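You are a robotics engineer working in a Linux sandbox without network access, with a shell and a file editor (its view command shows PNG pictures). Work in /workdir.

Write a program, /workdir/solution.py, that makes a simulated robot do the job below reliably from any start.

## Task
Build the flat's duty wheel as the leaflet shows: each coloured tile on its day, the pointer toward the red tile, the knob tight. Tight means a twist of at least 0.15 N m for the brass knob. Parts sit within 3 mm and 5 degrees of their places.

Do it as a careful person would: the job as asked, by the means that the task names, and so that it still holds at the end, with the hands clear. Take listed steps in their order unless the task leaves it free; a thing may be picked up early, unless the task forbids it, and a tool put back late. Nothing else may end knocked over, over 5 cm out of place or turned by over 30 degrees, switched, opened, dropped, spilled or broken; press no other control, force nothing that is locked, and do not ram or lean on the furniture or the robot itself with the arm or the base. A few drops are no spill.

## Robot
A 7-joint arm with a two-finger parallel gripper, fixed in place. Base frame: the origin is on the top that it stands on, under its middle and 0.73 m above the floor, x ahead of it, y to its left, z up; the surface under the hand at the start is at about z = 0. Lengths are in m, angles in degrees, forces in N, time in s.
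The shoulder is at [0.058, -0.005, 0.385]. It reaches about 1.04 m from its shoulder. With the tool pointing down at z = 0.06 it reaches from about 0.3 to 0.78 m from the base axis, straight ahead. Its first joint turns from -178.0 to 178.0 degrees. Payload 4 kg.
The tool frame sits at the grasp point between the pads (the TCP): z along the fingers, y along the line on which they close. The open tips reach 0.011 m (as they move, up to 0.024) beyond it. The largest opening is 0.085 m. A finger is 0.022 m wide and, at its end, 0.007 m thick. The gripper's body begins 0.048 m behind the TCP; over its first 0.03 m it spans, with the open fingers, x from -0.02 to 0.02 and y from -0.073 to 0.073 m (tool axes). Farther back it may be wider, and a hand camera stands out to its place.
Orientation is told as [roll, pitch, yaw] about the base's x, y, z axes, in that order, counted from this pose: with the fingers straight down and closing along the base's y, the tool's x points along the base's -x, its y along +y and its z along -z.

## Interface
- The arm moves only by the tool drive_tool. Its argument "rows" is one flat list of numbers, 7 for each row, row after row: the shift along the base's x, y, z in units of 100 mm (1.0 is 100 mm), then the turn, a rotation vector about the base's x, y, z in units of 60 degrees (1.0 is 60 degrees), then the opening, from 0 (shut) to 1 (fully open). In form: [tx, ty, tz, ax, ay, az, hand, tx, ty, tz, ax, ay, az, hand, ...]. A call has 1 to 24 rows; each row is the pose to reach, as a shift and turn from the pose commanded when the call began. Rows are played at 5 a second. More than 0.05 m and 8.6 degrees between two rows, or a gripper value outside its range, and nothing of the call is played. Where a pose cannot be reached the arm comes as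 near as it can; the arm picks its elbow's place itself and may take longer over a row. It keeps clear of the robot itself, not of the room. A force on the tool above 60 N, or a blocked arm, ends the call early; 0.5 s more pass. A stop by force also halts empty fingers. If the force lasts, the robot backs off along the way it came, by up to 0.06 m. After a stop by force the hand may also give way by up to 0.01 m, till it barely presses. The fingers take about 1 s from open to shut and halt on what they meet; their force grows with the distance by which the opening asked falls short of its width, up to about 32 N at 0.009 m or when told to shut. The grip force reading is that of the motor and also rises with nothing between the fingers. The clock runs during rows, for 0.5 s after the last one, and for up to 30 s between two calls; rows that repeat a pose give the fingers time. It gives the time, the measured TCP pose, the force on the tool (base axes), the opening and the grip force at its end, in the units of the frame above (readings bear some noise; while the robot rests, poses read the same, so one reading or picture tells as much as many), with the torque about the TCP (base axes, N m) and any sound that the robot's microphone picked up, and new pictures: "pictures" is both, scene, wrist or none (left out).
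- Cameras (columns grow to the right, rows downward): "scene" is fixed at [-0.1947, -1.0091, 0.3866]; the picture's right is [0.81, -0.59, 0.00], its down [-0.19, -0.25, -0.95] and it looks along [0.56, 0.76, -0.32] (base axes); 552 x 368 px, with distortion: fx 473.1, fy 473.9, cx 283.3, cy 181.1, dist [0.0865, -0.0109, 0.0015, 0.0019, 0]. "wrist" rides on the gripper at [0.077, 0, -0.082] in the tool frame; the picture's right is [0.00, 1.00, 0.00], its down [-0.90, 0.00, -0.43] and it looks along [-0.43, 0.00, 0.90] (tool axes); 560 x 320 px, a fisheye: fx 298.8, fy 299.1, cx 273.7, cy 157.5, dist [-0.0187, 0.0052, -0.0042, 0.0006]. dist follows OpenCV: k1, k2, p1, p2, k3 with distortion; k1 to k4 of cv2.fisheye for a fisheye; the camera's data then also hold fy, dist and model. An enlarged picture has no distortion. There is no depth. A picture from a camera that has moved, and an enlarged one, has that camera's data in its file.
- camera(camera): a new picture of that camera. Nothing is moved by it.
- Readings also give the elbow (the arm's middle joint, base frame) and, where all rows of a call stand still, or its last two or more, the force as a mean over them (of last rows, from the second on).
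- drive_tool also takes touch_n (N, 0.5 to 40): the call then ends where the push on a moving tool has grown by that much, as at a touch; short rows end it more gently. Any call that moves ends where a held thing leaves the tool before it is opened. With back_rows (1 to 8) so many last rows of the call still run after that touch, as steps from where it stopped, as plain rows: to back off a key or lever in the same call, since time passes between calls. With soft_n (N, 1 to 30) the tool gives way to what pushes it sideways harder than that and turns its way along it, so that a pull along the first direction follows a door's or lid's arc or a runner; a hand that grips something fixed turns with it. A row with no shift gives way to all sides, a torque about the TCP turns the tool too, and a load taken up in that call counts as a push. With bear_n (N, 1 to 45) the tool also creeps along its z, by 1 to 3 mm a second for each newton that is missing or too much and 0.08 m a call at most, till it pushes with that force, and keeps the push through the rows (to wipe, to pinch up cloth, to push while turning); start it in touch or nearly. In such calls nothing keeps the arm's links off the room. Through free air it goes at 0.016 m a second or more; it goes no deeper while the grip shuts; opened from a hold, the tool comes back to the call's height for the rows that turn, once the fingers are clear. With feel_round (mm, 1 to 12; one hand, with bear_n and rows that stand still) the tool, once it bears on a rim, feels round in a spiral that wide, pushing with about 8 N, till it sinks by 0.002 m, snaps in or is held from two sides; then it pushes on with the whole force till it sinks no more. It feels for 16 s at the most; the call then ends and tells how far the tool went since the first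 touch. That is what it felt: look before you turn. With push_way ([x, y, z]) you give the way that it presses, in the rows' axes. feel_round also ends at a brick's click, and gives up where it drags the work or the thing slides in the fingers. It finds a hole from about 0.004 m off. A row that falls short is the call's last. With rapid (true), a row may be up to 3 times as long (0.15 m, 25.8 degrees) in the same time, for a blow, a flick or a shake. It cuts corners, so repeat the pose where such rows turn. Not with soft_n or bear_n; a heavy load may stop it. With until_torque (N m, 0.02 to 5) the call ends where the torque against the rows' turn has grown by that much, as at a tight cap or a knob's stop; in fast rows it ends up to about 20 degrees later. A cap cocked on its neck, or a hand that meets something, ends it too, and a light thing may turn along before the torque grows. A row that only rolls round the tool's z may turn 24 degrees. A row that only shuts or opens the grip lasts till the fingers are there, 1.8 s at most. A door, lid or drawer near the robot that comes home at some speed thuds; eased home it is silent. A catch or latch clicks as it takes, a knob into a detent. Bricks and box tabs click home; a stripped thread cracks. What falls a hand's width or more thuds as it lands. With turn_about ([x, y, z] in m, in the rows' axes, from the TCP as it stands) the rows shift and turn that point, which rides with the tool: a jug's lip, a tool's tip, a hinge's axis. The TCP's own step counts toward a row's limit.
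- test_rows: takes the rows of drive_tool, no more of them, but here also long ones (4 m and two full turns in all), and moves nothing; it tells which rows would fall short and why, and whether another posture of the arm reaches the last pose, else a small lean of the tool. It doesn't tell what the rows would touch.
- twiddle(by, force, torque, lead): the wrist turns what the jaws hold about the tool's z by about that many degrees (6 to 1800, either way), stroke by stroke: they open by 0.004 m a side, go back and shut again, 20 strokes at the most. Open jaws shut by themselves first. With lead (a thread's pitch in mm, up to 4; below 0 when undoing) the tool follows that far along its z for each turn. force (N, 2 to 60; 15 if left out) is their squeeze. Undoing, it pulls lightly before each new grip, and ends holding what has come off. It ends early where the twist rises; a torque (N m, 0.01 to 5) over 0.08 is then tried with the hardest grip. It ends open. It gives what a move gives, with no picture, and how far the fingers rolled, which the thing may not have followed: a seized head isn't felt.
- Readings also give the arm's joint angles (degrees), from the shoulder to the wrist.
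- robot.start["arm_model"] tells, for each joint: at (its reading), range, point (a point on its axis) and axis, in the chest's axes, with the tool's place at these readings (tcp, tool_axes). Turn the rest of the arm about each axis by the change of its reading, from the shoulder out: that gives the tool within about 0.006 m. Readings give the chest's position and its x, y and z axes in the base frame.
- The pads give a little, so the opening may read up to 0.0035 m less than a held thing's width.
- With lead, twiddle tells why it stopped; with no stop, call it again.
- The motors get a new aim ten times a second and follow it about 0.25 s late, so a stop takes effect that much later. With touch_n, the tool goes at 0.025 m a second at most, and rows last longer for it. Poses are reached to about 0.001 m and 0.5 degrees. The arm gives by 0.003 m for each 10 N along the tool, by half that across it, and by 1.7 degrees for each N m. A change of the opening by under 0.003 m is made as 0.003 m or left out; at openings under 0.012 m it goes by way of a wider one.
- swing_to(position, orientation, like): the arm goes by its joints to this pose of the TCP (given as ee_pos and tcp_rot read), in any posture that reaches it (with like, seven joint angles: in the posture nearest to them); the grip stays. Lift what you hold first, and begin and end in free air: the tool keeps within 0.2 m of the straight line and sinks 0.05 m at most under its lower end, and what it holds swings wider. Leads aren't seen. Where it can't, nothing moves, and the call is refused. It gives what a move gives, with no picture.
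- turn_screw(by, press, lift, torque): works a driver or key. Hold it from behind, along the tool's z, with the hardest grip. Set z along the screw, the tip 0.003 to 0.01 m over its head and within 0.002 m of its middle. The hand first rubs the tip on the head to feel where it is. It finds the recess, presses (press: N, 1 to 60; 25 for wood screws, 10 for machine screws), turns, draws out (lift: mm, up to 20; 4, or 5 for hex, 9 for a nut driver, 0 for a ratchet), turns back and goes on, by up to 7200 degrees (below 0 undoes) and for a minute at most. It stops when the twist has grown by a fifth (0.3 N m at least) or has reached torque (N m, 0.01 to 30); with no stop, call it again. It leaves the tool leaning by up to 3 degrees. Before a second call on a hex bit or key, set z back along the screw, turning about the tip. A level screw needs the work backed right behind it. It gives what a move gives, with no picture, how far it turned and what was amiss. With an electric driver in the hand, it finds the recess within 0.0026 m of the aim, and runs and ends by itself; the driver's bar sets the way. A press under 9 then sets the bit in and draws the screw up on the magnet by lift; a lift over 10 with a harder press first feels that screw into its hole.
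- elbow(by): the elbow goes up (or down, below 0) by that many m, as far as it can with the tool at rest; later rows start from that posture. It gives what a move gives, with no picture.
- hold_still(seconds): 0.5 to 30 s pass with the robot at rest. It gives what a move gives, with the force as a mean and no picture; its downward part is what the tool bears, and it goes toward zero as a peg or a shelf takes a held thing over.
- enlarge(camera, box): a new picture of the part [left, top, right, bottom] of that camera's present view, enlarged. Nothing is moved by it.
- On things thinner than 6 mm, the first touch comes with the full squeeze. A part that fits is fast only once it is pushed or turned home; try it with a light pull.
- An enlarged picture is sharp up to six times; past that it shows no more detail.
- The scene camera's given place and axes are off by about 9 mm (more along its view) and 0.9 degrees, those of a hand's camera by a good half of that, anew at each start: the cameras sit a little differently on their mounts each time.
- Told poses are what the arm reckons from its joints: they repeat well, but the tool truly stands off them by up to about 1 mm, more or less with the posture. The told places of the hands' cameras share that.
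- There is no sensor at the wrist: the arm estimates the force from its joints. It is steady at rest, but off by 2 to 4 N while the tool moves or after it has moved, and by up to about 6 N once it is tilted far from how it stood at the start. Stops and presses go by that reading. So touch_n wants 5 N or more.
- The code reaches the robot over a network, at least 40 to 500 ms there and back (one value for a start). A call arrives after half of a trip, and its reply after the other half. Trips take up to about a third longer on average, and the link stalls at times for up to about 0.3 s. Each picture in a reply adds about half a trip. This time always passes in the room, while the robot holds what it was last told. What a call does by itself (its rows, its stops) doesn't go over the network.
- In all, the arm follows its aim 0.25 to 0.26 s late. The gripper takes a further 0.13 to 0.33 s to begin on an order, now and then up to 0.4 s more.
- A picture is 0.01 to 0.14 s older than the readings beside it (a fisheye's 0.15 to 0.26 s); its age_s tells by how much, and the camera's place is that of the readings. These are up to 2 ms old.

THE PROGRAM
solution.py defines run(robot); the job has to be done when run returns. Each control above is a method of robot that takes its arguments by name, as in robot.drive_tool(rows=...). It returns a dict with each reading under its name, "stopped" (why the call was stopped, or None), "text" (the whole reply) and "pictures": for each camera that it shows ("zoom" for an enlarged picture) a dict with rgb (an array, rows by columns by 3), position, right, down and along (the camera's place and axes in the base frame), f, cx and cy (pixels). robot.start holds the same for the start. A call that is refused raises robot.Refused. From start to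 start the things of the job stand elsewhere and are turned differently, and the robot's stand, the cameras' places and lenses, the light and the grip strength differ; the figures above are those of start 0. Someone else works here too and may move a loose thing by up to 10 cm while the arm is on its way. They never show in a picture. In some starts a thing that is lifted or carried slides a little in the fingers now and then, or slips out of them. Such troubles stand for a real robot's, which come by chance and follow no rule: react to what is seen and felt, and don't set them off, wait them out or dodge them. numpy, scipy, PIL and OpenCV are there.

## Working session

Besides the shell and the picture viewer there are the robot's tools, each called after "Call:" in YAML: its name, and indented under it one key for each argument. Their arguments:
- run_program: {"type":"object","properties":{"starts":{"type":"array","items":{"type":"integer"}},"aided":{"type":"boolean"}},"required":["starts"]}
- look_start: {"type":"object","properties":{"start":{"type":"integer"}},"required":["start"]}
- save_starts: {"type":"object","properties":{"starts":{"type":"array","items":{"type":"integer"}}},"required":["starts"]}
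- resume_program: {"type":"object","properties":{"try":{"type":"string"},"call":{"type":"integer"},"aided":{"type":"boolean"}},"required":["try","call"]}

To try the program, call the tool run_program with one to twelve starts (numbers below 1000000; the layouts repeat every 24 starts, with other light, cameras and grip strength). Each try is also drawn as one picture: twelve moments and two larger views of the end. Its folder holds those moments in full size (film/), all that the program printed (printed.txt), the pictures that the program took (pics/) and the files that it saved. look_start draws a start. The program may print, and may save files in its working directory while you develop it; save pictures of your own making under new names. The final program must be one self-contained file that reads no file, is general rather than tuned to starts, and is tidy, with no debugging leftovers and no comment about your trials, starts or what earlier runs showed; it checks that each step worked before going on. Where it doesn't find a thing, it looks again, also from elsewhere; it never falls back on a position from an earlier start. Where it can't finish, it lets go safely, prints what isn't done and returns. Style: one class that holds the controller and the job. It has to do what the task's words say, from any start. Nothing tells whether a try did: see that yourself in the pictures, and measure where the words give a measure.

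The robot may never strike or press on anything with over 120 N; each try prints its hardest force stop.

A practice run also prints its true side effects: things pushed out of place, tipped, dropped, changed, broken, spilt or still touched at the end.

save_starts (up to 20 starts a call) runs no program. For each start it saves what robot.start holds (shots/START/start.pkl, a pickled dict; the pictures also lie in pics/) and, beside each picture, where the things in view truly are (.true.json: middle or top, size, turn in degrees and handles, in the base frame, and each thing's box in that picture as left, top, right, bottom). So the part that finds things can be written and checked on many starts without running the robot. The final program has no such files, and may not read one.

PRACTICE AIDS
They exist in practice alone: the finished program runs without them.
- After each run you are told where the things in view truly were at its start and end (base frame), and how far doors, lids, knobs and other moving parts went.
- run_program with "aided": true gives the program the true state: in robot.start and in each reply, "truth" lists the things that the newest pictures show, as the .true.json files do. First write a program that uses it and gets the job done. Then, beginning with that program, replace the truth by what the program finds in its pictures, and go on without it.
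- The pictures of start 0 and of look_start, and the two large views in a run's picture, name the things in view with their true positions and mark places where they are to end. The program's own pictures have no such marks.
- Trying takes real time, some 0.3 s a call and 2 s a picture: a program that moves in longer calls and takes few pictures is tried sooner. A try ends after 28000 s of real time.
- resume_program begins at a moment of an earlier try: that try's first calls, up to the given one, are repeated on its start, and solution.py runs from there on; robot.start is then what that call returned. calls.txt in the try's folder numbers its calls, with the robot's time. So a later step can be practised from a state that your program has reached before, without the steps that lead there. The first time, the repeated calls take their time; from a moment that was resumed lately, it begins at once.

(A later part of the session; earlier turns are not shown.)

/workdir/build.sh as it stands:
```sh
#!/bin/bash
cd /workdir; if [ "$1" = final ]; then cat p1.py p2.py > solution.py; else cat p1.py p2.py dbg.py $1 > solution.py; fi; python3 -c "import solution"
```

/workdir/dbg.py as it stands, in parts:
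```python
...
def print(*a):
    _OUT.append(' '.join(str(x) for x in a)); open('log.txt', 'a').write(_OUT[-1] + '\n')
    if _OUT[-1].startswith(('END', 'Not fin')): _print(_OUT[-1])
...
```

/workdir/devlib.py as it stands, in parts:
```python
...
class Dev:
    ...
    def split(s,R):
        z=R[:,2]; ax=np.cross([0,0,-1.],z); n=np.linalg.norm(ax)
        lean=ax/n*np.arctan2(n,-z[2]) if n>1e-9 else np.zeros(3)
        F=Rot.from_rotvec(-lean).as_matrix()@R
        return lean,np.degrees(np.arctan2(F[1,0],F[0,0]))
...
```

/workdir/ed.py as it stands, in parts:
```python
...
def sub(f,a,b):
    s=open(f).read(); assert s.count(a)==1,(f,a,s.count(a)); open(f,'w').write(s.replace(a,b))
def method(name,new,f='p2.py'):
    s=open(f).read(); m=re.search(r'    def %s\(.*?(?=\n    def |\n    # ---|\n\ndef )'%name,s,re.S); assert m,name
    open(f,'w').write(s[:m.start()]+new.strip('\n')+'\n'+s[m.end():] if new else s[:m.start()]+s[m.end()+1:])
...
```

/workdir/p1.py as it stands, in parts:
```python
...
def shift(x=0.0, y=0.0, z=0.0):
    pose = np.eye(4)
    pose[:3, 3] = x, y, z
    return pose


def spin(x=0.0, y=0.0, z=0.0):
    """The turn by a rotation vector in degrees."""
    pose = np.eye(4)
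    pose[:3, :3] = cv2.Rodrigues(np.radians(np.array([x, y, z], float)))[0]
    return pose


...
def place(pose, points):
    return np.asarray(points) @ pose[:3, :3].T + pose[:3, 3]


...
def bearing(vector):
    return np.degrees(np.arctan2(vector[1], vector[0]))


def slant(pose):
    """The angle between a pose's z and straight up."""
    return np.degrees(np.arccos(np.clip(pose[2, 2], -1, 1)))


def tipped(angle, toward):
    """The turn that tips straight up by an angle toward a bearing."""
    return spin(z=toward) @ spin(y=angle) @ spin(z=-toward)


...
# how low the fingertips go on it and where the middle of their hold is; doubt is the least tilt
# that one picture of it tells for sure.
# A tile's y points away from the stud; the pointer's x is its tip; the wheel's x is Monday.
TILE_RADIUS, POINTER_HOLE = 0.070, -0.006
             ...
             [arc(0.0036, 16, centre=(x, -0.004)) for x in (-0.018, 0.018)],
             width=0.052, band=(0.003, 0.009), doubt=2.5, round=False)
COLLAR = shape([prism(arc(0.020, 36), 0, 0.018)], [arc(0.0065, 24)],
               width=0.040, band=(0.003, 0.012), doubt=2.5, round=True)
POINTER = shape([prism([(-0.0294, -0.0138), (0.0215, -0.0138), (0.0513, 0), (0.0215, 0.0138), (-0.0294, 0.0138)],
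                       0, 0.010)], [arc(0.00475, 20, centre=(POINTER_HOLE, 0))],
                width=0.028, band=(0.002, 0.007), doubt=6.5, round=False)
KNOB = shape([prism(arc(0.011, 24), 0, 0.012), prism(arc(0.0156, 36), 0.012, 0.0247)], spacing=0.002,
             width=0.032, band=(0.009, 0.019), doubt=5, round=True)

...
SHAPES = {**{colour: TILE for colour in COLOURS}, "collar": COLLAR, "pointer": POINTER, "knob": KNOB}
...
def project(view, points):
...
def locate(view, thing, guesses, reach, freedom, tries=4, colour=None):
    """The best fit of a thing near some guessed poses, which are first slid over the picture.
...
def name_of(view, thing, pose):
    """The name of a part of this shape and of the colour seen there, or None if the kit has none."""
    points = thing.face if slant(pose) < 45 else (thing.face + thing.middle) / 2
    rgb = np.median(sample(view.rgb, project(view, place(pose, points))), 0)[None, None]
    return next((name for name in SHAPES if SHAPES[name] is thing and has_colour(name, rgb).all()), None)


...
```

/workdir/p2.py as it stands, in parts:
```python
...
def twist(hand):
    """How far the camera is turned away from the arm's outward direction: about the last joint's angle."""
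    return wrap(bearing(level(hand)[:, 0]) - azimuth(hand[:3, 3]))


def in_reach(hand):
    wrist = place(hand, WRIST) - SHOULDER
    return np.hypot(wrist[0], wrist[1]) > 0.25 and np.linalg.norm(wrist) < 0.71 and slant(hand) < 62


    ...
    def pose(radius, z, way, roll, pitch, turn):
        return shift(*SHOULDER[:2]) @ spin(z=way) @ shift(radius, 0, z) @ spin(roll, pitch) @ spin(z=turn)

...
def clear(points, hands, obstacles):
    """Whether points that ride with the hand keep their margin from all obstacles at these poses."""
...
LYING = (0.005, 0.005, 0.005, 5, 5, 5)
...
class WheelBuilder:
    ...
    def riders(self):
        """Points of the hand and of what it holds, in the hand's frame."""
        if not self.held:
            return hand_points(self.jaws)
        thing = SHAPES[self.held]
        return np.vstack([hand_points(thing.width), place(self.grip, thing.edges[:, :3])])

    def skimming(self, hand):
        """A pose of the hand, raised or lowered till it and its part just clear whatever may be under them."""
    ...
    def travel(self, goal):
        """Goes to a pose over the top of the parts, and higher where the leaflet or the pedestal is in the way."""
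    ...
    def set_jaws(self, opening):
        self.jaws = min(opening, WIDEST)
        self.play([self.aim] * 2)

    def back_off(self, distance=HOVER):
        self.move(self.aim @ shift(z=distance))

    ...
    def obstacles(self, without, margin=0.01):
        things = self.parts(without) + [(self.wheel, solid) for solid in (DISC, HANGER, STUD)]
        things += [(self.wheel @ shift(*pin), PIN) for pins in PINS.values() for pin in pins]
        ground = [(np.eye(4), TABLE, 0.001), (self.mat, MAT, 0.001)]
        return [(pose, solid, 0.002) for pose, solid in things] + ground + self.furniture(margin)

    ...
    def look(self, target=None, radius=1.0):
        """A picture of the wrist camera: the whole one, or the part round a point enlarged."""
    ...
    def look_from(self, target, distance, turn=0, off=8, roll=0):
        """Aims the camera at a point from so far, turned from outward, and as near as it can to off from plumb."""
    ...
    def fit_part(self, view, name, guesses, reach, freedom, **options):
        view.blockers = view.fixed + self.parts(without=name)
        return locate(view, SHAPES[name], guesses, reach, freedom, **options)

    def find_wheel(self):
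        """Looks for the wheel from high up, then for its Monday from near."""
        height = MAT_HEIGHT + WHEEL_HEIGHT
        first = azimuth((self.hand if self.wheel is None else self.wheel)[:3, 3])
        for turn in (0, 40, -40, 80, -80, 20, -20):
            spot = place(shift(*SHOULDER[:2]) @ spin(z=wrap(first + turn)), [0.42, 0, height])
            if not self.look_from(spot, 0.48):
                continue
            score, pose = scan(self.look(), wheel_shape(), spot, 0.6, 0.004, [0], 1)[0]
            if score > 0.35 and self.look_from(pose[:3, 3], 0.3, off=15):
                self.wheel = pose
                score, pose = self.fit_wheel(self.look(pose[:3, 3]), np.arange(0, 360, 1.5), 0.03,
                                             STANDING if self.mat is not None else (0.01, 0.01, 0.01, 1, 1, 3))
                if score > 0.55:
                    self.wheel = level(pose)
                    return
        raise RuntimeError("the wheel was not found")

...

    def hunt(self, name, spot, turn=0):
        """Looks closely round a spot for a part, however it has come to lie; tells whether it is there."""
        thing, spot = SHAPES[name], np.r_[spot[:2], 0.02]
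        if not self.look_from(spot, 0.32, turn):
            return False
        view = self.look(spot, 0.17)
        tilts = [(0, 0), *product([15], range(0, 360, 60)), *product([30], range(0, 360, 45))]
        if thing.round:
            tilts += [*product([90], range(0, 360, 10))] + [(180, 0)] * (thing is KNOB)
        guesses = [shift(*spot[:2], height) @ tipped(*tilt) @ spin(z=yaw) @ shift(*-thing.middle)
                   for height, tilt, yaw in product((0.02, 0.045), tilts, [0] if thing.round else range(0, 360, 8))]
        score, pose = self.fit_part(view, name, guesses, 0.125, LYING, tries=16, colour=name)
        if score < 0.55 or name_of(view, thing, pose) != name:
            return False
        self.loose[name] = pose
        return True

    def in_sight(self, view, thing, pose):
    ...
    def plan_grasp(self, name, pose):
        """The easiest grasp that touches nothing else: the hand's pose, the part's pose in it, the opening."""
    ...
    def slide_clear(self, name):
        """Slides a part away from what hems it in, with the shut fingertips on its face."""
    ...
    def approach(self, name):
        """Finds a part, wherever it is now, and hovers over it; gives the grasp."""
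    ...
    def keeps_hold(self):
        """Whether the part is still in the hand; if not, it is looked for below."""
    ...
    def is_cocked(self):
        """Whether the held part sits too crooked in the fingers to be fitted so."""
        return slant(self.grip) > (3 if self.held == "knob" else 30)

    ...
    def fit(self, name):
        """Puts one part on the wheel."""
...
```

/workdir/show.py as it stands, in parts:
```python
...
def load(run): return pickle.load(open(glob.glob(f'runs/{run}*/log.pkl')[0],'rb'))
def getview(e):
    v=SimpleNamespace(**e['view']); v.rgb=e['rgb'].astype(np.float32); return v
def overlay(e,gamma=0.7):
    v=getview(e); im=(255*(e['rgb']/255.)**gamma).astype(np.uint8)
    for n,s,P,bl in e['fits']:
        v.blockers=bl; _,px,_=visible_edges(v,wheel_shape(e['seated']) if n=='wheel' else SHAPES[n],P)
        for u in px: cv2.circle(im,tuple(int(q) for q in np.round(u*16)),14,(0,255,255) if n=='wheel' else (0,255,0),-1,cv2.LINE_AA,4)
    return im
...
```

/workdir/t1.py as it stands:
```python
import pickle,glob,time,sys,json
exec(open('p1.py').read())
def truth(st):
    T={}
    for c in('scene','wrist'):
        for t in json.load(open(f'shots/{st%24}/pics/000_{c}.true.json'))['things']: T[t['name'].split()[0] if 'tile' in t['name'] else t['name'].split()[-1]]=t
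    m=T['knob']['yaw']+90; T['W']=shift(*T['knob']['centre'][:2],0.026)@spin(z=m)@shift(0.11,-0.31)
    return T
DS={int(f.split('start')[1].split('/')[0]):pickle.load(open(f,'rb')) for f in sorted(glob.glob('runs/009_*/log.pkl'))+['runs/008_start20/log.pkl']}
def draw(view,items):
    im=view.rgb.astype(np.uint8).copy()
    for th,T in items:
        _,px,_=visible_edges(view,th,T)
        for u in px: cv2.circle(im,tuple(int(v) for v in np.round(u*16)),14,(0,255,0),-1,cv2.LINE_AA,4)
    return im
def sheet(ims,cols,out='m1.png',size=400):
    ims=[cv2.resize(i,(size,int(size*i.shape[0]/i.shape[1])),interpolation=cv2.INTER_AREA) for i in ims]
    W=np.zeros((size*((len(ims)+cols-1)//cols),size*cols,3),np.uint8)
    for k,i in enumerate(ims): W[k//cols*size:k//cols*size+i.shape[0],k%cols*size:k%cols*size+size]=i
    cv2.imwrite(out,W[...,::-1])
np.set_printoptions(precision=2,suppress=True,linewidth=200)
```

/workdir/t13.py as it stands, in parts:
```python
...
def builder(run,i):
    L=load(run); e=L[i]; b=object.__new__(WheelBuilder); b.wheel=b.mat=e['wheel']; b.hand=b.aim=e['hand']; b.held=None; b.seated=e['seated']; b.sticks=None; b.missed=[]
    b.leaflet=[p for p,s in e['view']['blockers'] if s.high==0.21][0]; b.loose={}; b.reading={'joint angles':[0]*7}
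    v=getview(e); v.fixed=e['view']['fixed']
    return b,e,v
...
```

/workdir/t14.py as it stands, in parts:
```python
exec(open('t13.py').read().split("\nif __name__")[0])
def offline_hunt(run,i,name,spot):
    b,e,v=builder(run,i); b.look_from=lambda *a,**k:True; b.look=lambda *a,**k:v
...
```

```bash
cd /workdir; cat dbg.py; echo ------; cat drop.py; echo -----; cat t13.py; echo -----; cat t14.py; echo ----; cat summ.py; echo; cat ed.py; cat show.py
```

```text
# ======== DEBUG TAIL ========
import pickle as _pk, time as _tm, os as _os
np.set_printoptions(precision=2, suppress=True, linewidth=200)
_LOG = []
_print = print
_OUT = []
def print(*a):
    _OUT.append(' '.join(str(x) for x in a)); open('log.txt', 'a').write(_OUT[-1] + '\n')
    if _OUT[-1].startswith(('END', 'Not fin')): _print(_OUT[-1])
def _f(P): return f"[{P[0,3]*1e3:.1f} {P[1,3]*1e3:.1f} {P[2,3]*1e3:.1f} y{bearing(P[:,0]):.1f} t{slant(P):.1f}]"
def _wrap(nm, post):
    fn = getattr(WheelBuilder, nm)
    def w(self, *a, **k):
        r = fn(self, *a, **k); post(self, r, *a, **k); return r
    setattr(WheelBuilder, nm, w)
def _play(s, r, poses, **o):
    R = s.reading; d, a = apart(s.hand, poses[-1])
    print(f"    t{R['clock']:.0f} play n{len(poses)} {o or ''} {_f(s.hand)} err {d*1e3:.1f} {a:.1f} F{R['contact_force']} o{R['opening']} j7 {R['joint angles'][6]}", '' if r else 'STOP ' + str(R['stopped']))
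_wrap('play', _play)
def _look(s, v, *a, **k):
    v.n = len(_LOG); _LOG.append(dict(rgb=v.rgb.astype(np.uint8), view={k: x for k, x in vars(v).items() if k != 'rgb'}, fits=[], hand=s.hand, held=s.held, grip=s.grip, wheel=s.wheel, seated=list(s.seated)))
_wrap('look', _look)
def _fw(s, r, v, *a, **k):
    _LOG[v.n]['fits'].append(('wheel', r[0], r[1], v.blockers)); print(f"  #{v.n} wheel {r[0]:.2f} {_f(r[1])}")
_wrap('fit_wheel', _fw)
def _fp(s, r, v, name, *a, **k):
    _LOG[v.n]['fits'].append((name, r[0], r[1], v.blockers))
    print(f"  #{v.n} {name} {r[0]:.2f} {_f(r[1])} {name_of(v, SHAPES[name], r[1])}", ('inhand ' + _f(inverse(s.hand) @ r[1]) + ' was ' + _f(s.grip)) if s.held == name else '', 'seat ' + _f(inverse(s.wheel @ SEATS[name]) @ r[1]) if apart(s.wheel, r[1])[0] < 0.11 else '')
_wrap('fit_part', _fp)
_wrap('survey', lambda s, r, *a, **k: print(f'  #{len(_LOG)-1} survey', {n: _f(p) for n, p in s.loose.items()}))
_wrap('calibrate', lambda s, r: print('calibrate', r, s.mount[:3, 3] * 1e3, rotation_vector(s.mount), _f(s.wheel)))
_wrap('plan_grasp', lambda s, r, n, *a: print('  plan', n, r and (_f(r[0]), round(twist(r[0])), _f(r[1]), round(r[2], 3))))
for _n in ('take', 'push_home', 'sits_right', 'line_up', 'tighten', 'set_aside', 'find_wheel', 'fit', 'hunt'):
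    _wrap(_n, lambda s, r, *a, _n=_n, **k: print(('!! ' if r is not None and not r else '') + _n, [x for x in a if isinstance(x, str)], r, f"t{s.reading['clock']:.0f}"))
_wrap('height_over', lambda s, r, *a: print(f'  height_over', s.held, 'off(hand)', (level(s.hand)[:3,:3].T @ (s.hand @ s.grip - s.wheel @ a[0])[:3,3])[:2]*1e3, f'{r*1e3:.1f}'))
def run(robot):
    tw = robot.twiddle
    b = WheelBuilder(robot)
    def twd(**k):
        r = tw(**k); print('  twiddle', k, r['stopped'], {q: r.get(q) for q in ('fingers rolled', 'strokes', 'ee_pos', 'tcp_rot', 'opening', 'clock', 'contact_force')}, [l for l in r['text'].split('\n') if 'sound' in l or 'heard' in l]); return r
    try: robot.twiddle = twd
    except Exception as e: print(e)
    try: b.run()
    finally: _pk.dump(_LOG, open('log.pkl', 'wb')); print('END t', b.reading['clock'], 'seated', len(b.seated))
_wrap('check_grip', lambda s, r, *a: print('  grip', r, _f(s.grip)))


_wrap('slide_clear', lambda s, r, n: print('!! slide', n, _f(s.loose[n])))
_note = WheelBuilder.note
def _capped(s, R, aim=None):
    if R['clock'] > 2600: raise SystemError('dev cap')
    _note(s, R, aim)
    if 'joint angles' in R and aim is not None and aim is getattr(s, '_last', None): print('    elbow', round(wrap(R['joint angles'][6] - twist(s.hand))), R['stopped'])
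    s._last = s.aim
WheelBuilder.note = _capped
------

import random as _rnd
_travel = WheelBuilder.travel
_DONE = set()
def _drop_travel(s, goal):
    if s.held and s.held not in _DONE and apart(goal, s.wheel)[0] < 0.11 and not s.is_cocked():
        _DONE.add(s.held); rng = _rnd.Random(hash((round(s.wheel[0, 3], 5), len(_DONE))))
        want = rng.uniform(0.095, 0.15) if s.held in COLOURS else rng.uniform(0.01, 0.15)
        way = [s.skimming(p) for p in s.route_to(goal, 0.004)]
        k = int(np.argmin([abs(np.linalg.norm((p @ s.grip - s.wheel)[:2, 3]) - want) for p in way]))
        _travel(s, way[k]); keep = s.jaws; s.set_jaws(keep + 0.03); s.set_jaws(keep + 0.03)
        s.back_off(0.03); s.set_jaws(keep)
        T = {t['name']: t for t in s.robot.camera(camera='scene').get('truth', [])}
        print('!! DROP', s.held, round(want * 1e3), [(round(np.hypot(*(t['centre'][:2] - s.wheel[:2, 3])) * 1e3), t['centre'][2], t['tilt']) for n, t in T.items() if s.held in n and 'mat' not in n])
        return False
    return _travel(s, goal)
WheelBuilder.travel = _drop_travel
_tighten = WheelBuilder.tighten
-----
import sys; sys.argv=['x']
exec(open('show.py').read().split("if __name__")[0]); exec(open('p2.py').read())
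def builder(run,i):
    L=load(run); e=L[i]; b=object.__new__(WheelBuilder); b.wheel=b.mat=e['wheel']; b.hand=b.aim=e['hand']; b.held=None; b.seated=e['seated']; b.sticks=None
    b.leaflet=[p for p,s in e['view']['blockers'] if s.high==0.21][0]; b.loose={}; b.reading={'joint angles':[0]*7}
    v=getview(e); v.fixed=e['view']['fixed']
    return b,e,v
if __name__=='__main__':
    b,e,v=builder('018_start38',31); P=e['fits'][0][2]; b.loose={'green':P}
    print(place(inverse(b.leaflet),place(P,TILE.edges[:,:3]))[:,0].max(), place(P,TILE.edges[:,:3])[:,2].min())
    for roll in (-10,-5,0,5,10):
        d=0.006-0.026*np.sin(np.radians(abs(roll))); H=P@shift(z=.009)@spin(x=roll)@shift(z=fingertip(.052)-d)
        pts=hand_points(.06); print(roll,round(slant(H)),[round(1e3*gap(place(H,pts),p,s),1) for p,s in((b.leaflet,LEAFLET),(np.eye(4),TABLE),(b.mat,MAT))])
-----
exec(open('t13.py').read().split("if __name__")[0])
def offline_hunt(run,i,name,spot):
    b,e,v=builder(run,i); b.look_from=lambda *a,**k:True; b.look=lambda *a,**k:v
    fp=b.fit_part
    def f(*a,**k):
        r=fp(*a,**k); e['fits']=[(name,*r,v.blockers)]; print(run,i,name,round(r[0],2),(place(r[1],SHAPES[name].middle)*1e3).round(),round(slant(r[1])),name_of(v,SHAPES[name],r[1]),end=' '); return r
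    b.fit_part=f; t0=time.time(); ok=b.hunt(name,np.array(spot)); print(ok,round(time.time()-t0,1)); 
    if ok:
        t0=time.time(); g=b.plan_grasp(name,b.loose[name]); print('   plan',g and (round(slant(g[0])),round(twist(g[0])),round(slant(g[1])),g[2]),round(time.time()-t0,1))
    return e
if __name__=='__main__':
    E=[offline_hunt('018_start41',20,'blue',[.39,-.29]),offline_hunt('018_start41',20,'white',[.39,-.29]),offline_hunt('018_start41',20,'collar',[.39,-.29]),offline_hunt('018_start41',20,'knob',[.39,-.29]),offline_hunt('018_start41',20,'pointer',[.39,-.29]),offline_hunt('018_start42',62,'collar',[.28,-.29])]
    L=load('012_start20'); e=L[68]; print(len(L)); E.append(offline_hunt('012_start20',68,'knob',[f for f in L[67]['fits']][0][2][:2,3]))
    sheet([overlay(E[k]) for k in(0,5,6)],3,size=380)
----
import sys,glob,re
for run in sys.argv[1:]:
  for d in sorted(glob.glob(f'runs/{run}_*'),key=lambda d:int(d.split('start')[1])):
    t=open(d+'/log.txt').read().split('\n'); taps={}
    for l in t:
        if 'height_over' in l: taps.setdefault(l.split()[1],[]).append(l.split()[-1])
    print('==',d[5:],[l[:90] for l in t if l.startswith(('END','Not fin','Traceback'))], ' '.join(f"{n}:{len(h)}" for n,h in taps.items() if len(h)>1))
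    ev=[f"{i+1}:"+re.sub(r"\['|'\]| False|\[\]| t\d+$|np.float64",'',l[3:70]) for i,l in enumerate(t) if l.startswith('!!') and 'push_home' not in l]
    ev+=[f"{i+1}:"+('SLIP' if 'left the tool' in l else 'STOP'+l.split('STOP')[1][:50]) for i,l in enumerate(t) if 'STOP' in l and 'as was asked' not in l]
    if ev: print('   ','|'.join(ev)[:900])

import re
def sub(f,a,b):
    s=open(f).read(); assert s.count(a)==1,(f,a,s.count(a)); open(f,'w').write(s.replace(a,b))
def method(name,new,f='p2.py'):
    s=open(f).read(); m=re.search(r'    def %s\(.*?(?=\n    def |\n    # ---|\n\ndef )'%name,s,re.S); assert m,name
    open(f,'w').write(s[:m.start()]+new.strip('\n')+'\n'+s[m.end():] if new else s[:m.start()]+s[m.end()+1:])
def func(name,new,f='p1.py'):
    s=open(f).read(); m=re.search(r'^def %s\(.*?(?=\n\n\n|\n*\Z)'%name,s,re.S|re.M); assert m,name
    open(f,'w').write(s[:m.start()]+new.strip('\n')+s[m.end():])
import sys
exec(open('t1.py').read().split('DS=')[0].replace("'p1.py'","'p1.py'")); exec('def draw'+open('t1.py').read().split('def draw')[1])
def load(run): return pickle.load(open(glob.glob(f'runs/{run}*/log.pkl')[0],'rb'))
def getview(e):
    v=SimpleNamespace(**e['view']); v.rgb=e['rgb'].astype(np.float32); return v
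def overlay(e,gamma=0.7):
    v=getview(e); im=(255*(e['rgb']/255.)**gamma).astype(np.uint8)
    for n,s,P,bl in e['fits']:
        v.blockers=bl; _,px,_=visible_edges(v,wheel_shape(e['seated']) if n=='wheel' else SHAPES[n],P)
        for u in px: cv2.circle(im,tuple(int(q) for q in np.round(u*16)),14,(0,255,255) if n=='wheel' else (0,255,0),-1,cv2.LINE_AA,4)
    return im
if __name__=='__main__':
    L=load(sys.argv[1]); size=int(sys.argv[2]); ids=[int(a) for a in sys.argv[3:]]
    sheet([overlay(L[i]) for i in ids],min(len(ids),1200//size),size=size)
```

```bash
cd /workdir; python3 - <<'E'
from ed import sub
sub('t14.py','.split("if __name__")[0])','.split("\\nif __name__")[0])')
sub('t13.py',"b.sticks=None","b.sticks=None; b.missed=[]")
E
timeout 500 python3 t14.py
```

```text
018_start41 20 blue 0.77 [ 405. -259.   27.] 29 blue True 4.2
   plan (26, 48, 4, 0.068) 0.0
018_start41 20 white 0.35 [ 434. -307.    8.] 5 white False 4.2
018_start41 20 collar 0.84 [ 380. -309.   19.] 95 None False 1.1
018_start41 20 knob 0.52 [ 398. -300.   15.] 7 knob False 1.1
018_start41 20 pointer 0.34 [ 438. -309.   26.] 1 pointer False 4.1
018_start42 62 collar 0.94 [ 279. -282.   50.] 0 collar True 1.1
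   plan (0, 7, 0, 0.056) 0.2
96
012_start20 68 knob 0.49 [200.  55.  17.] 1 knob False 1.2
```

View /workdir/m1.png

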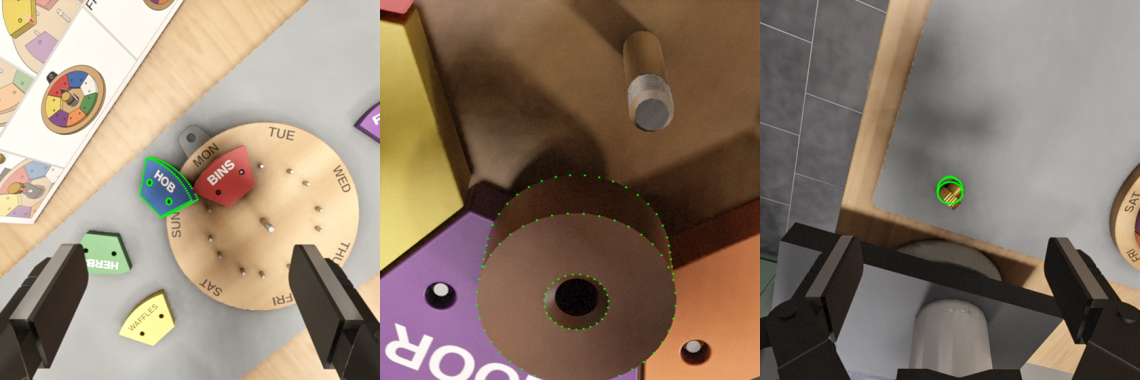

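```bash
cd /workdir; grep -n "knob" runs/012_start20/log.txt 2>/dev/null | tail -30; ls runs/012_start20 runs/012_start20/pics | head -20; python3 - <<'E'
import sys; sys.argv=['x']
exec(open('show.py').read().split("if __name__")[0])
L=load('012_start20')
for i in range(62,96): 
    e=L[i]; print(i,[(f[0],round(f[1],2),(f[2][:3,3]*1e3).round()) for f in e['fits']], round(e['view']['pose'][2,3],3), np.round(e['view']['focal']))
E
```

```text
runs/012_start20:
calls.txt
film
film.png
log.pkl
pics
printed.txt
solution.py

runs/012_start20/pics:
000_scene.json
000_scene.png
000_wrist.json
000_wrist.png
004_wrist.json
004_wrist.png
006_zoom.json
006_zoom.png
009_zoom.json
009_zoom.png
62 [('pointer', np.float64(0.84), array([ 309., -273.,   69.])), ('wheel', np.float64(0.67), array([ 295., -273.,   26.]))] 0.19 [410. 410.]
63 [('wheel', np.float64(0.71), array([ 295., -273.,   26.])), ('pointer', np.float64(0.74), array([ 308., -273.,   45.]))] 0.241 [411. 411.]
64 [('knob', np.float64(0.79), array([184.,  36.,   9.]))] 0.167 [1344. 1344.]
65 [('knob', np.float64(0.37), array([193.,  45.,   0.]))] 0.183 [1346. 1346.]
66 [] 0.334 [411. 411.]
67 [('knob', np.float64(0.51), array([184.,  57.,   3.]))] 0.173 [1345. 1345.]
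68 [] 0.334 [411. 411.]
69 [] 0.451 [411. 411.]
70 [('knob', np.float64(0.4), array([187.,  56.,   2.]))] 0.165 [1368. 1368.]
71 [] 0.48 [411. 411.]
72 [('knob', np.float64(0.4), array([200.,  63.,  13.]))] 0.164 [1370. 1370.]
73 [] 0.497 [411. 411.]
74 [('knob', np.float64(0.5), array([198.,  48.,  11.]))] 0.175 [1344. 1344.]
75 [] 0.487 [411. 411.]
76 [] 0.497 [411. 411.]
77 [] 0.496 [411. 411.]
78 [] 0.496 [411. 411.]
79 [] 0.496 [411. 411.]
80 [] 0.496 [411. 411.]
81 [] 0.496 [411. 411.]
82 [] 0.5 [411. 411.]
83 [] 0.494 [411. 411.]
84 [('knob', np.float64(0.42), array([185.,  58.,   4.]))] 0.18 [1346. 1346.]
85 [] 0.5 [411. 411.]
86 [('knob', np.float64(0.52), array([184.,  57.,   3.]))] 0.169 [1346. 1346.]
87 [] 0.497 [411. 411.]
88 [('knob', np.float64(0.5), array([183.,  56.,   2.]))] 0.168 [1346. 1346.]
89 [] 0.501 [411. 411.]
90 [] 0.496 [411. 411.]
91 [] 0.496 [411. 411.]
92 [] 0.497 [411. 411.]
93 [] 0.496 [411. 411.]
94 [] 0.496 [411. 411.]
95 [] 0.496 [411. 411.]
```

```bash
cd /workdir; cat > t15.py <<'E'
exec(open('t14.py').read().split("\nif __name__")[0])
E=[offline_hunt('012_start20',i,'knob',[.195,.055]) for i in (66,68,65,67,70,72,74,86)]
def crop(e):
    im=overlay(e); v=getview(e); c=project(v,place(e['fits'][0][2],KNOB.middle)); r=int(v.focal[0]*.04/np.linalg.norm(v.pose[:3,3]-e['fits'][0][2][:3,3]))
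    return cv2.resize(cv2.getRectSubPix(im,(2*r,2*r),tuple(map(float,c))),(300,300),interpolation=cv2.INTER_CUBIC)
sheet([crop(e) for e in E],4,size=300)
E
timeout 500 python3 t15.py; grep -n "knob" runs/012_start20/printed.txt | tail -12 | cut -c1-200
```

```text
012_start20 66 knob 0.59 [188.  50.   6.] 20 knob True 1.2
   plan None 2.6
012_start20 68 knob 0.51 [198.  54.  20.] 10 knob False 1.1
012_start20 65 knob 0.45 [211.  52.  34.] 28 knob False 1.2
012_start20 67 knob 0.4 [207.  55.  29.] 7 knob False 1.2
012_start20 70 knob 0.37 [206.  59.  30.] 12 knob False 1.2
012_start20 72 knob 0.44 [180.  40.   9.] 85 knob False 1.2
012_start20 74 knob 0.46 [187.  54.  10.] 30 knob False 1.2
012_start20 86 knob 0.4 [192.  55.  14.] 17 knob False 1.2
367:  plan knob ('[198.9 53.8 43.7 y15.0 t20.0]', -6, '[6.5 0.0 -35.2 y0.0 t20.0]', 0.048)
369:  #74 knob 0.50 [197.8 48.5 11.0 y-6.3 t27.2] hsv [35.55  0.84  0.32]  
387:  #83 survey {'knob': '[192.1 47.6 14.8 y0.3 t0.0]'}
388:  plan knob ('[197.9 49.1 50.2 y15.0 t20.0]', -5, '[6.5 0.0 -35.2 y0.0 t20.0]', 0.048)
390:  #84 knob 0.42 [185.4 58.1 4.1 y3.9 t29.8] hsv [31.27  0.87  0.26]  
392:  #85 survey {'knob': '[192.1 53.1 3.0 y0.2 t0.0]'}
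393:  plan knob ('[197.8 54.6 38.3 y15.0 t20.0]', -7, '[6.5 -0.0 -35.2 y-0.0 t20.0]', 0.048)
395:  #86 knob 0.52 [183.6 56.9 2.7 y4.7 t30.4] hsv [31.3   0.87  0.26]  
397:  #87 survey {'knob': '[193.0 54.6 2.2 y0.0 t0.0]'}
398:  plan knob ('[198.7 56.1 37.5 y15.0 t20.0]', -7, '[6.5 -0.0 -35.2 y-0.0 t20.0]', 0.048)
400:  #88 knob 0.50 [183.4 56.5 1.7 y4.2 t28.8] hsv [32.3   0.88  0.25]  
416:Not finished: the knob was not found. Still to do: knob
```

View /workdir/m1.png

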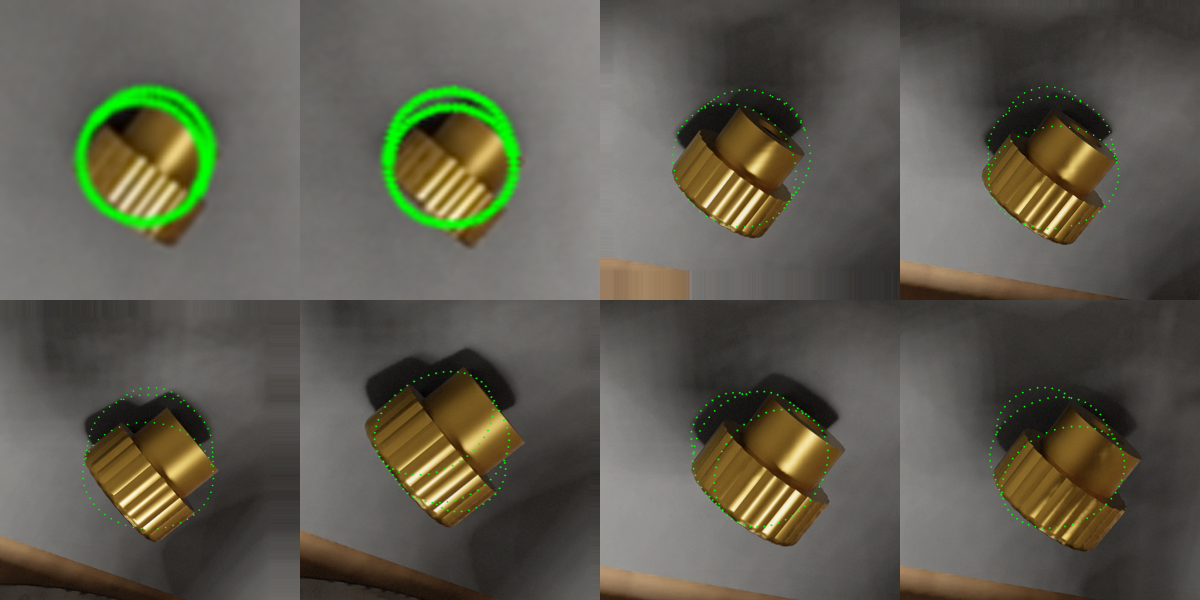

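```bash
cd /workdir; cat > t15.py <<'E'
exec(open('t14.py').read().split("\nif __name__")[0])
def crop(e):
    im=overlay(e); v=getview(e); c=project(v,place(e['fits'][0][2],KNOB.middle)); r=int(v.focal[0]*.04/np.linalg.norm(v.pose[:3,3]-e['fits'][0][2][:3,3]))
    return cv2.resize(cv2.getRectSubPix(im,(2*r,2*r),tuple(map(float,c))),(300,300),interpolation=cv2.INTER_CUBIC)
E=[]
for i in (66,68,65,67,70,72,74,86):
    b,e,v=builder('012_start20',i); v.blockers=v.fixed
    G=[shift(.195,.055,.024)@tipped(90,a)@shift(*-KNOB.middle) for a in range(0,360,10)]
    s,P=locate(v,KNOB,G,.03,LYING,tries=8)
    print(i,round(s,2),(place(P,KNOB.middle)*1e3).round(),round(slant(P)),round(bearing(P[:2,2])))
    e['fits']=[('knob',s,P,v.blockers)]; E.append(e)
sheet([crop(e) for e in E],4,size=300)
E
timeout 500 python3 t15.py
```

```text
66 0.53 [197.  49.  29.] 84 52
68 0.5 [192.  49.  19.] 90 38
65 0.37 [189.  53.  21.] 87 -2
67 0.41 [195.  54.  21.] 84 -11
70 0.3 [191.  55.  23.] 91 -2
72 0.33 [192.  56.  24.] 93 -3
74 0.36 [186.  52.  16.] 92 9
86 0.41 [188.  47.  20.] 93 50
```

View /workdir/m1.png

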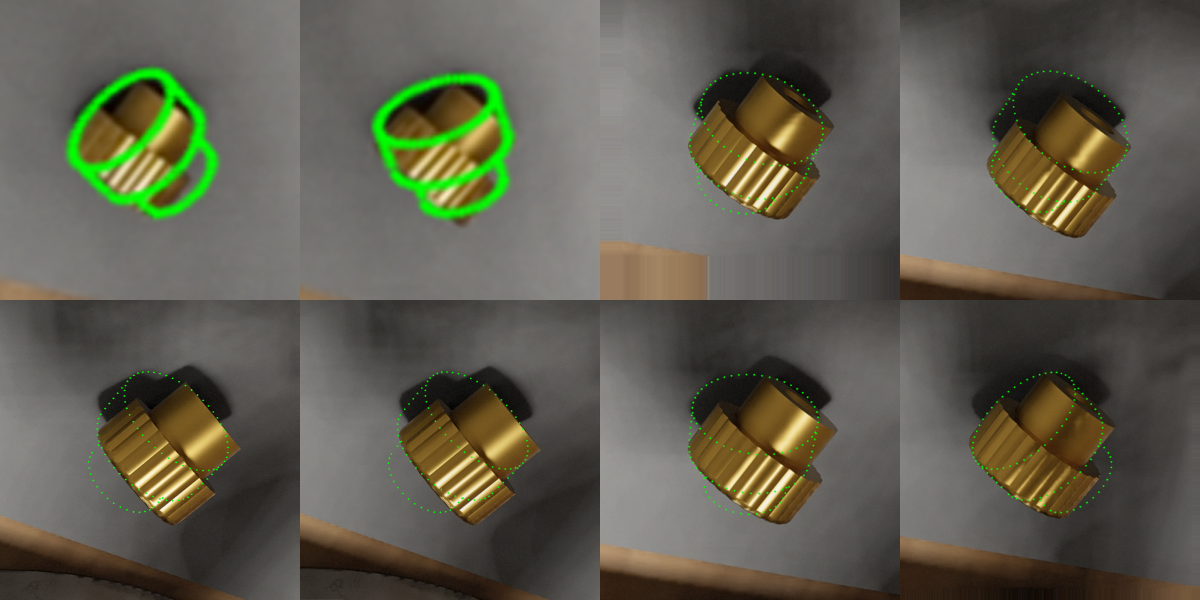

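```bash
cd /workdir; cat > t15.py <<'E'
exec(open('t14.py').read().split("\nif __name__")[0])
def crop(e):
    im=overlay(e); v=getview(e); c=project(v,place(e['fits'][0][2],KNOB.middle)); r=int(v.focal[0]*.04/np.linalg.norm(v.pose[:3,3]-e['fits'][0][2][:3,3]))
    return cv2.resize(cv2.getRectSubPix(im,(2*r,2*r),tuple(map(float,c))),(300,300),interpolation=cv2.INTER_CUBIC)
E=[]
for i in (66,68,65,67,70,72,74,86):
    b,e,v=builder('012_start20',i); v.blockers=v.fixed; R=[]
    for t in (45,60,70,80,90,105,120,150):
        G=[shift(.195,.055,.022)@tipped(t,a)@shift(*-KNOB.middle) for a in range(0,360,10)]
        R.append(locate(v,KNOB,G,.03,LYING,tries=4))
    s,P=max(R,key=lambda r:r[0])
    print(i,[round(float(r[0]),2) for r in R],(place(P,KNOB.middle)*1e3).round(),round(slant(P)),round(bearing(P[:2,2])))
    e['fits']=[('knob',s,P,v.blockers)]; E.append(e)
sheet([crop(e) for e in E],4,size=300)
E
timeout 500 python3 t15.py
```

```text
66 [0.57, 0.54, 0.48, 0.51, 0.5, 0.46, 0.46, 0.46] [193.  53.  28.] 52 -1
68 [0.53, 0.5, 0.66, 0.52, 0.5, 0.43, 0.52, 0.51] [200.  52.  31.] 70 154
65 [0.5, 0.58, 0.8, 0.34, 0.37, 0.47, 0.47, 0.41] [196.  50.  24.] 68 155
67 [0.43, 0.57, 0.79, 0.39, 0.41, 0.43, 0.5, 0.34] [197.  50.  25.] 68 154
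70 [0.44, 0.52, 0.37, 0.43, 0.33, 0.44, 0.43, 0.36] [198.  53.  27.] 62 149
72 [0.4, 0.48, 0.34, 0.33, 0.32, 0.46, 0.4, 0.35] [198.  53.  28.] 61 149
74 [0.41, 0.55, 0.5, 0.37, 0.43, 0.41, 0.55, 0.34] [196.  51.  25.] 62 151
86 [0.41, 0.6, 0.81, 0.43, 0.34, 0.41, 0.49, 0.37] [197.  50.  25.] 67 154
```

View /workdir/m1.png

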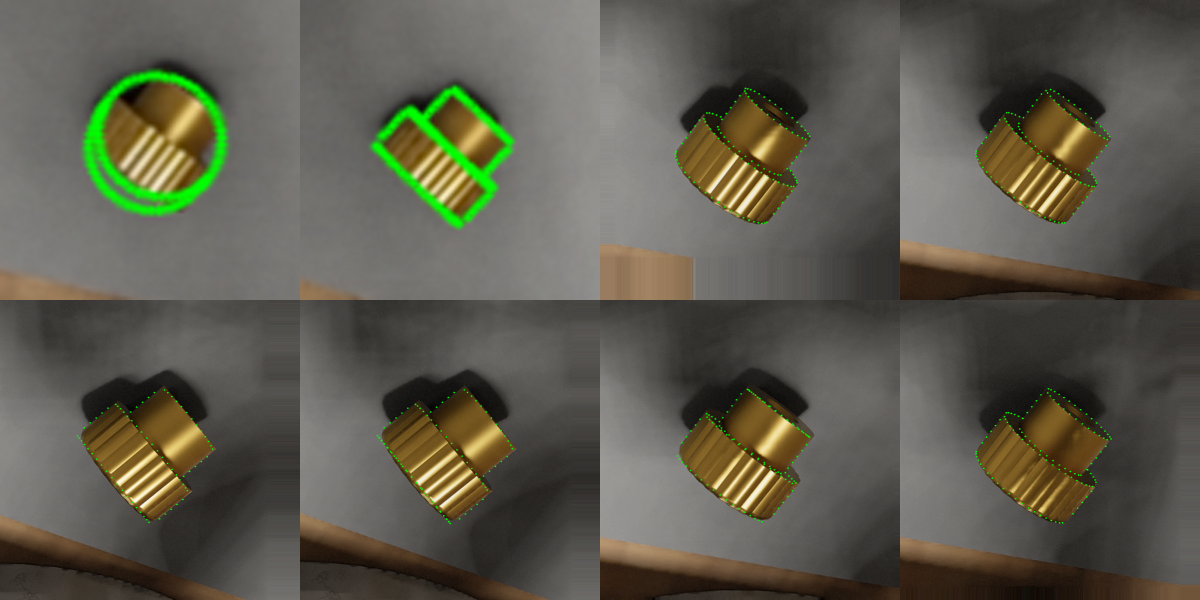

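```bash
cd /workdir; cp p1.py p1_v4a.py; cp p2.py p2_v4a.py; python3 - <<'E'
from ed import *
sub('p1.py',"""# that one picture of it tells for sure.
""","""# that one picture of it tells for sure; fallen holds the tilts at which it rests when toppled.
""")
sub('p1.py',"doubt=2.5, round=False)","doubt=2.5, round=False, fallen=())")
sub('p1.py',"doubt=2.5, round=True)","doubt=2.5, round=True, fallen=(90,))")
sub('p1.py',"doubt=6.5, round=False)","doubt=6.5, round=False, fallen=())")
sub('p1.py',"doubt=5, round=True)","doubt=5, round=True, fallen=(68, 90, 180))")
sub('p2.py','''    def find_wheel(self):''','''    def fit_any_way(self, view, name, spot, reach):
        """The best fit of a part round a spot: flat or leaning, on the mat or on the wheel, or toppled."""
        thing, fits = SHAPES[name], []
        leaning = [(0, 0), *product([15], range(0, 360, 60)), *product([30], range(0, 360, 45))]
        toppled = [product([tilt], range(0, 360, 6) if tilt < 180 else [0]) for tilt in thing.fallen]
        for tilts in [leaning] + toppled:
            guesses = [shift(*spot[:2], z) @ tipped(*tilt) @ spin(z=yaw) @ shift(*-thing.middle)
                       for z, tilt, yaw in product((0.022, 0.047), tilts, [0] if thing.round else range(0, 360, 8))]
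            score, pose = self.fit_part(view, name, guesses, reach, LYING, tries=12, colour=name)
            fits.append((score * (name_of(view, thing, pose) == name), pose))
        return max(fits, key=lambda fit: fit[0] - 0.05 * (slant(fit[1]) > 45))

    def find_wheel(self):''')
method('hunt','''
    def hunt(self, name, spot, turn=0):
        """Looks closely round a spot for a part, however it has come to lie; tells whether it is there."""
        spot = np.r_[spot[:2], 0.02]
        if not self.look_from(spot, 0.32, turn):
            return False
        score, pose = self.fit_any_way(self.look(spot, 0.17), name, spot, 0.125)
        if score > 0.5:
            self.loose[name] = pose
        return score > 0.5
''')
sub('p2.py','''            if score < 0.55 or name_of(view, thing, pose) != name:
                return None
            self.loose[name] = refine''','''            if score < 0.55 or name_of(view, thing, pose) != name:
                score, pose = self.fit_any_way(view, name, middle, 0.02)
            if score < 0.55:
                return None
            self.loose[name] = refine''')
E
cat > t15.py <<'E'
exec(open('t14.py').read().split("\nif __name__")[0])
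for i in (66,68,69,71,65,67,70,72,74,86):
    b,e,v=builder('012_start20',i); t0=time.time()
    s,P=b.fit_any_way(v,'knob',np.array([.19,.06]),.125 if v.focal[0]<600 else .02)
    b.loose={'knob':P}; g=b.plan_grasp('knob',P)
    print(i,round(s,2),(place(P,KNOB.middle)*1e3).round(),round(slant(P)),round(bearing(P[:2,2])),round(time.time()-t0,1),g and (round(slant(g[0])),round(twist(g[0])),round(slant(g[1])),g[2]))
for run,i,n,sp in (('018_start41',20,'blue',[.39,-.29]),('018_start41',20,'knob',[.39,-.29]),('018_start41',20,'collar',[.39,-.29]),('018_start42',62,'collar',[.28,-.29])):
    b,e,v=builder(run,i); s,P=b.fit_any_way(v,n,np.array(sp),.125); print(n,round(s,2),(place(P,SHAPES[n].middle)*1e3).round(),round(slant(P)))
E
timeout 500 python3 t15.py
```

```text
66 0.64 [189.  49.  17.] 48 37 3.5 (48, 14, 0, 0.048)
68 0.69 [200.  53.  33.] 66 153 3.5 (40, -31, 56, 0.048)
69 0.77 [190.  53.  19.] 24 -25 3.4 (24, -37, 0, 0.048)
71 0.71 [191.  52.  20.] 24 -18 3.4 (24, -21, 0, 0.048)
65 0.8 [196.  50.  24.] 67 155 1.9 (28, -38, 64, 0.048)
67 0.8 [197.  50.  25.] 68 154 1.9 (28, -38, 64, 0.048)
70 0.76 [197.  51.  25.] 66 153 1.9 (27, -39, 60, 0.048)
72 0.75 [198.  52.  26.] 68 154 1.9 (28, -38, 60, 0.048)
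74 0.8 [197.  50.  25.] 68 154 1.9 (28, -38, 64, 0.048)
86 0.81 [197.  50.  25.] 67 154 1.9 (27, -38, 64, 0.048)
blue 0.77 [ 405. -259.   27.] 29
knob 0.51 [ 398. -300.   18.] 6
collar 0.73 [ 405. -306.   29.] 90
collar 0.94 [ 279. -282.   50.] 0
```

```bash
cd /workdir; python3 - <<'E'
from ed import *
sub('p2.py','''            if score < 0.55 or name_of(view, thing, pose) != name:
                score, pose = self.fit_any_way(view, name, middle, 0.02)
            if score < 0.55:
''','''            score *= name_of(view, thing, pose) == name
            if score < 0.65:
                score, pose = max((score, pose), self.fit_any_way(view, name, middle, 0.02), key=lambda fit: fit[0])
            if score < 0.55:
''')
E
grep -h "plan\|#[0-9]* \(collar\|knob\|pointer\)" runs/017_*/log.txt | grep -v inhand | grep -v seat | grep "#" | awk '{print $2,$3}' | sort | awk '{a[$1]=a[$1]" "$2} END{for(k in a)print k,a[k]}'
cat > topple.py <<'E'

# test: only the hub parts; collar and knob are toppled once; one tile is slid
ORDER = ("red", "collar", "pointer", "knob")
import random as _rnd
_take = WheelBuilder.take
_DONE = set()
def _truth(s, name):
    return [(t['centre'], t['tilt']) for t in s.robot.camera(camera='wrist').get('truth', []) if name in t['name'] and 'mat' not in t['name']]
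def _topple(s, name):
    if name == 'red' and name not in _DONE:
        _DONE.add(name); s.approach(name); print('!! before', _truth(s, name)); s.slide_clear(name); print('!! after', _truth(s, name))
    ok = _take(s, name)
    if ok and SHAPES[name].round and name not in _DONE and not s.is_cocked():
        _DONE.add(name); rng = _rnd.Random(hash((round(s.wheel[0, 3], 5), len(_DONE))))
        spot = place(s.mat, [rng.uniform(0.0, 0.06), rng.choice((-1, 1)) * rng.uniform(0.2, 0.24), 0.02])
        for _ in range(400):
            hand = s.skimming(shift(*spot) @ spin(z=rng.uniform(0, 360)) @ spin(y=58) @ spin(z=rng.choice((0, 180))))
            hand = shift(z=0.0) @ hand
            if in_reach(hand) and abs(twist(hand)) < 120 and clear(s.riders(), [hand], s.obstacles(name)): break
        s.travel(hand); keep = s.jaws; s.set_jaws(keep + 0.03); s.set_jaws(keep + 0.03); s.back_off(0.03); s.set_jaws(keep)
        print('!! TOPPLE', name, _truth(s, name))
        return s.keeps_hold()
    return ok
WheelBuilder.take = _topple
E
./build.sh topple.py
```

```text
pointer  0.77 0.79 0.79 0.79 0.79 0.80 0.81 0.82 0.82 0.82 0.82 0.84 0.84
knob  0.15 0.18 0.24 0.56 0.60 0.63 0.80 0.80 0.80 0.81 0.81 0.82 0.82 0.82 0.84 0.85 0.87 0.89 0.89 0.89 0.90 0.91 0.91 0.91 0.91 0.91 0.91 0.92 0.92 0.93
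collar  0.15 0.83 0.87 0.87 0.88 0.90 0.90 0.90 0.91 0.91 0.91 0.92 0.92 0.93 0.93 0.93 0.94 0.94 0.94 0.95
```

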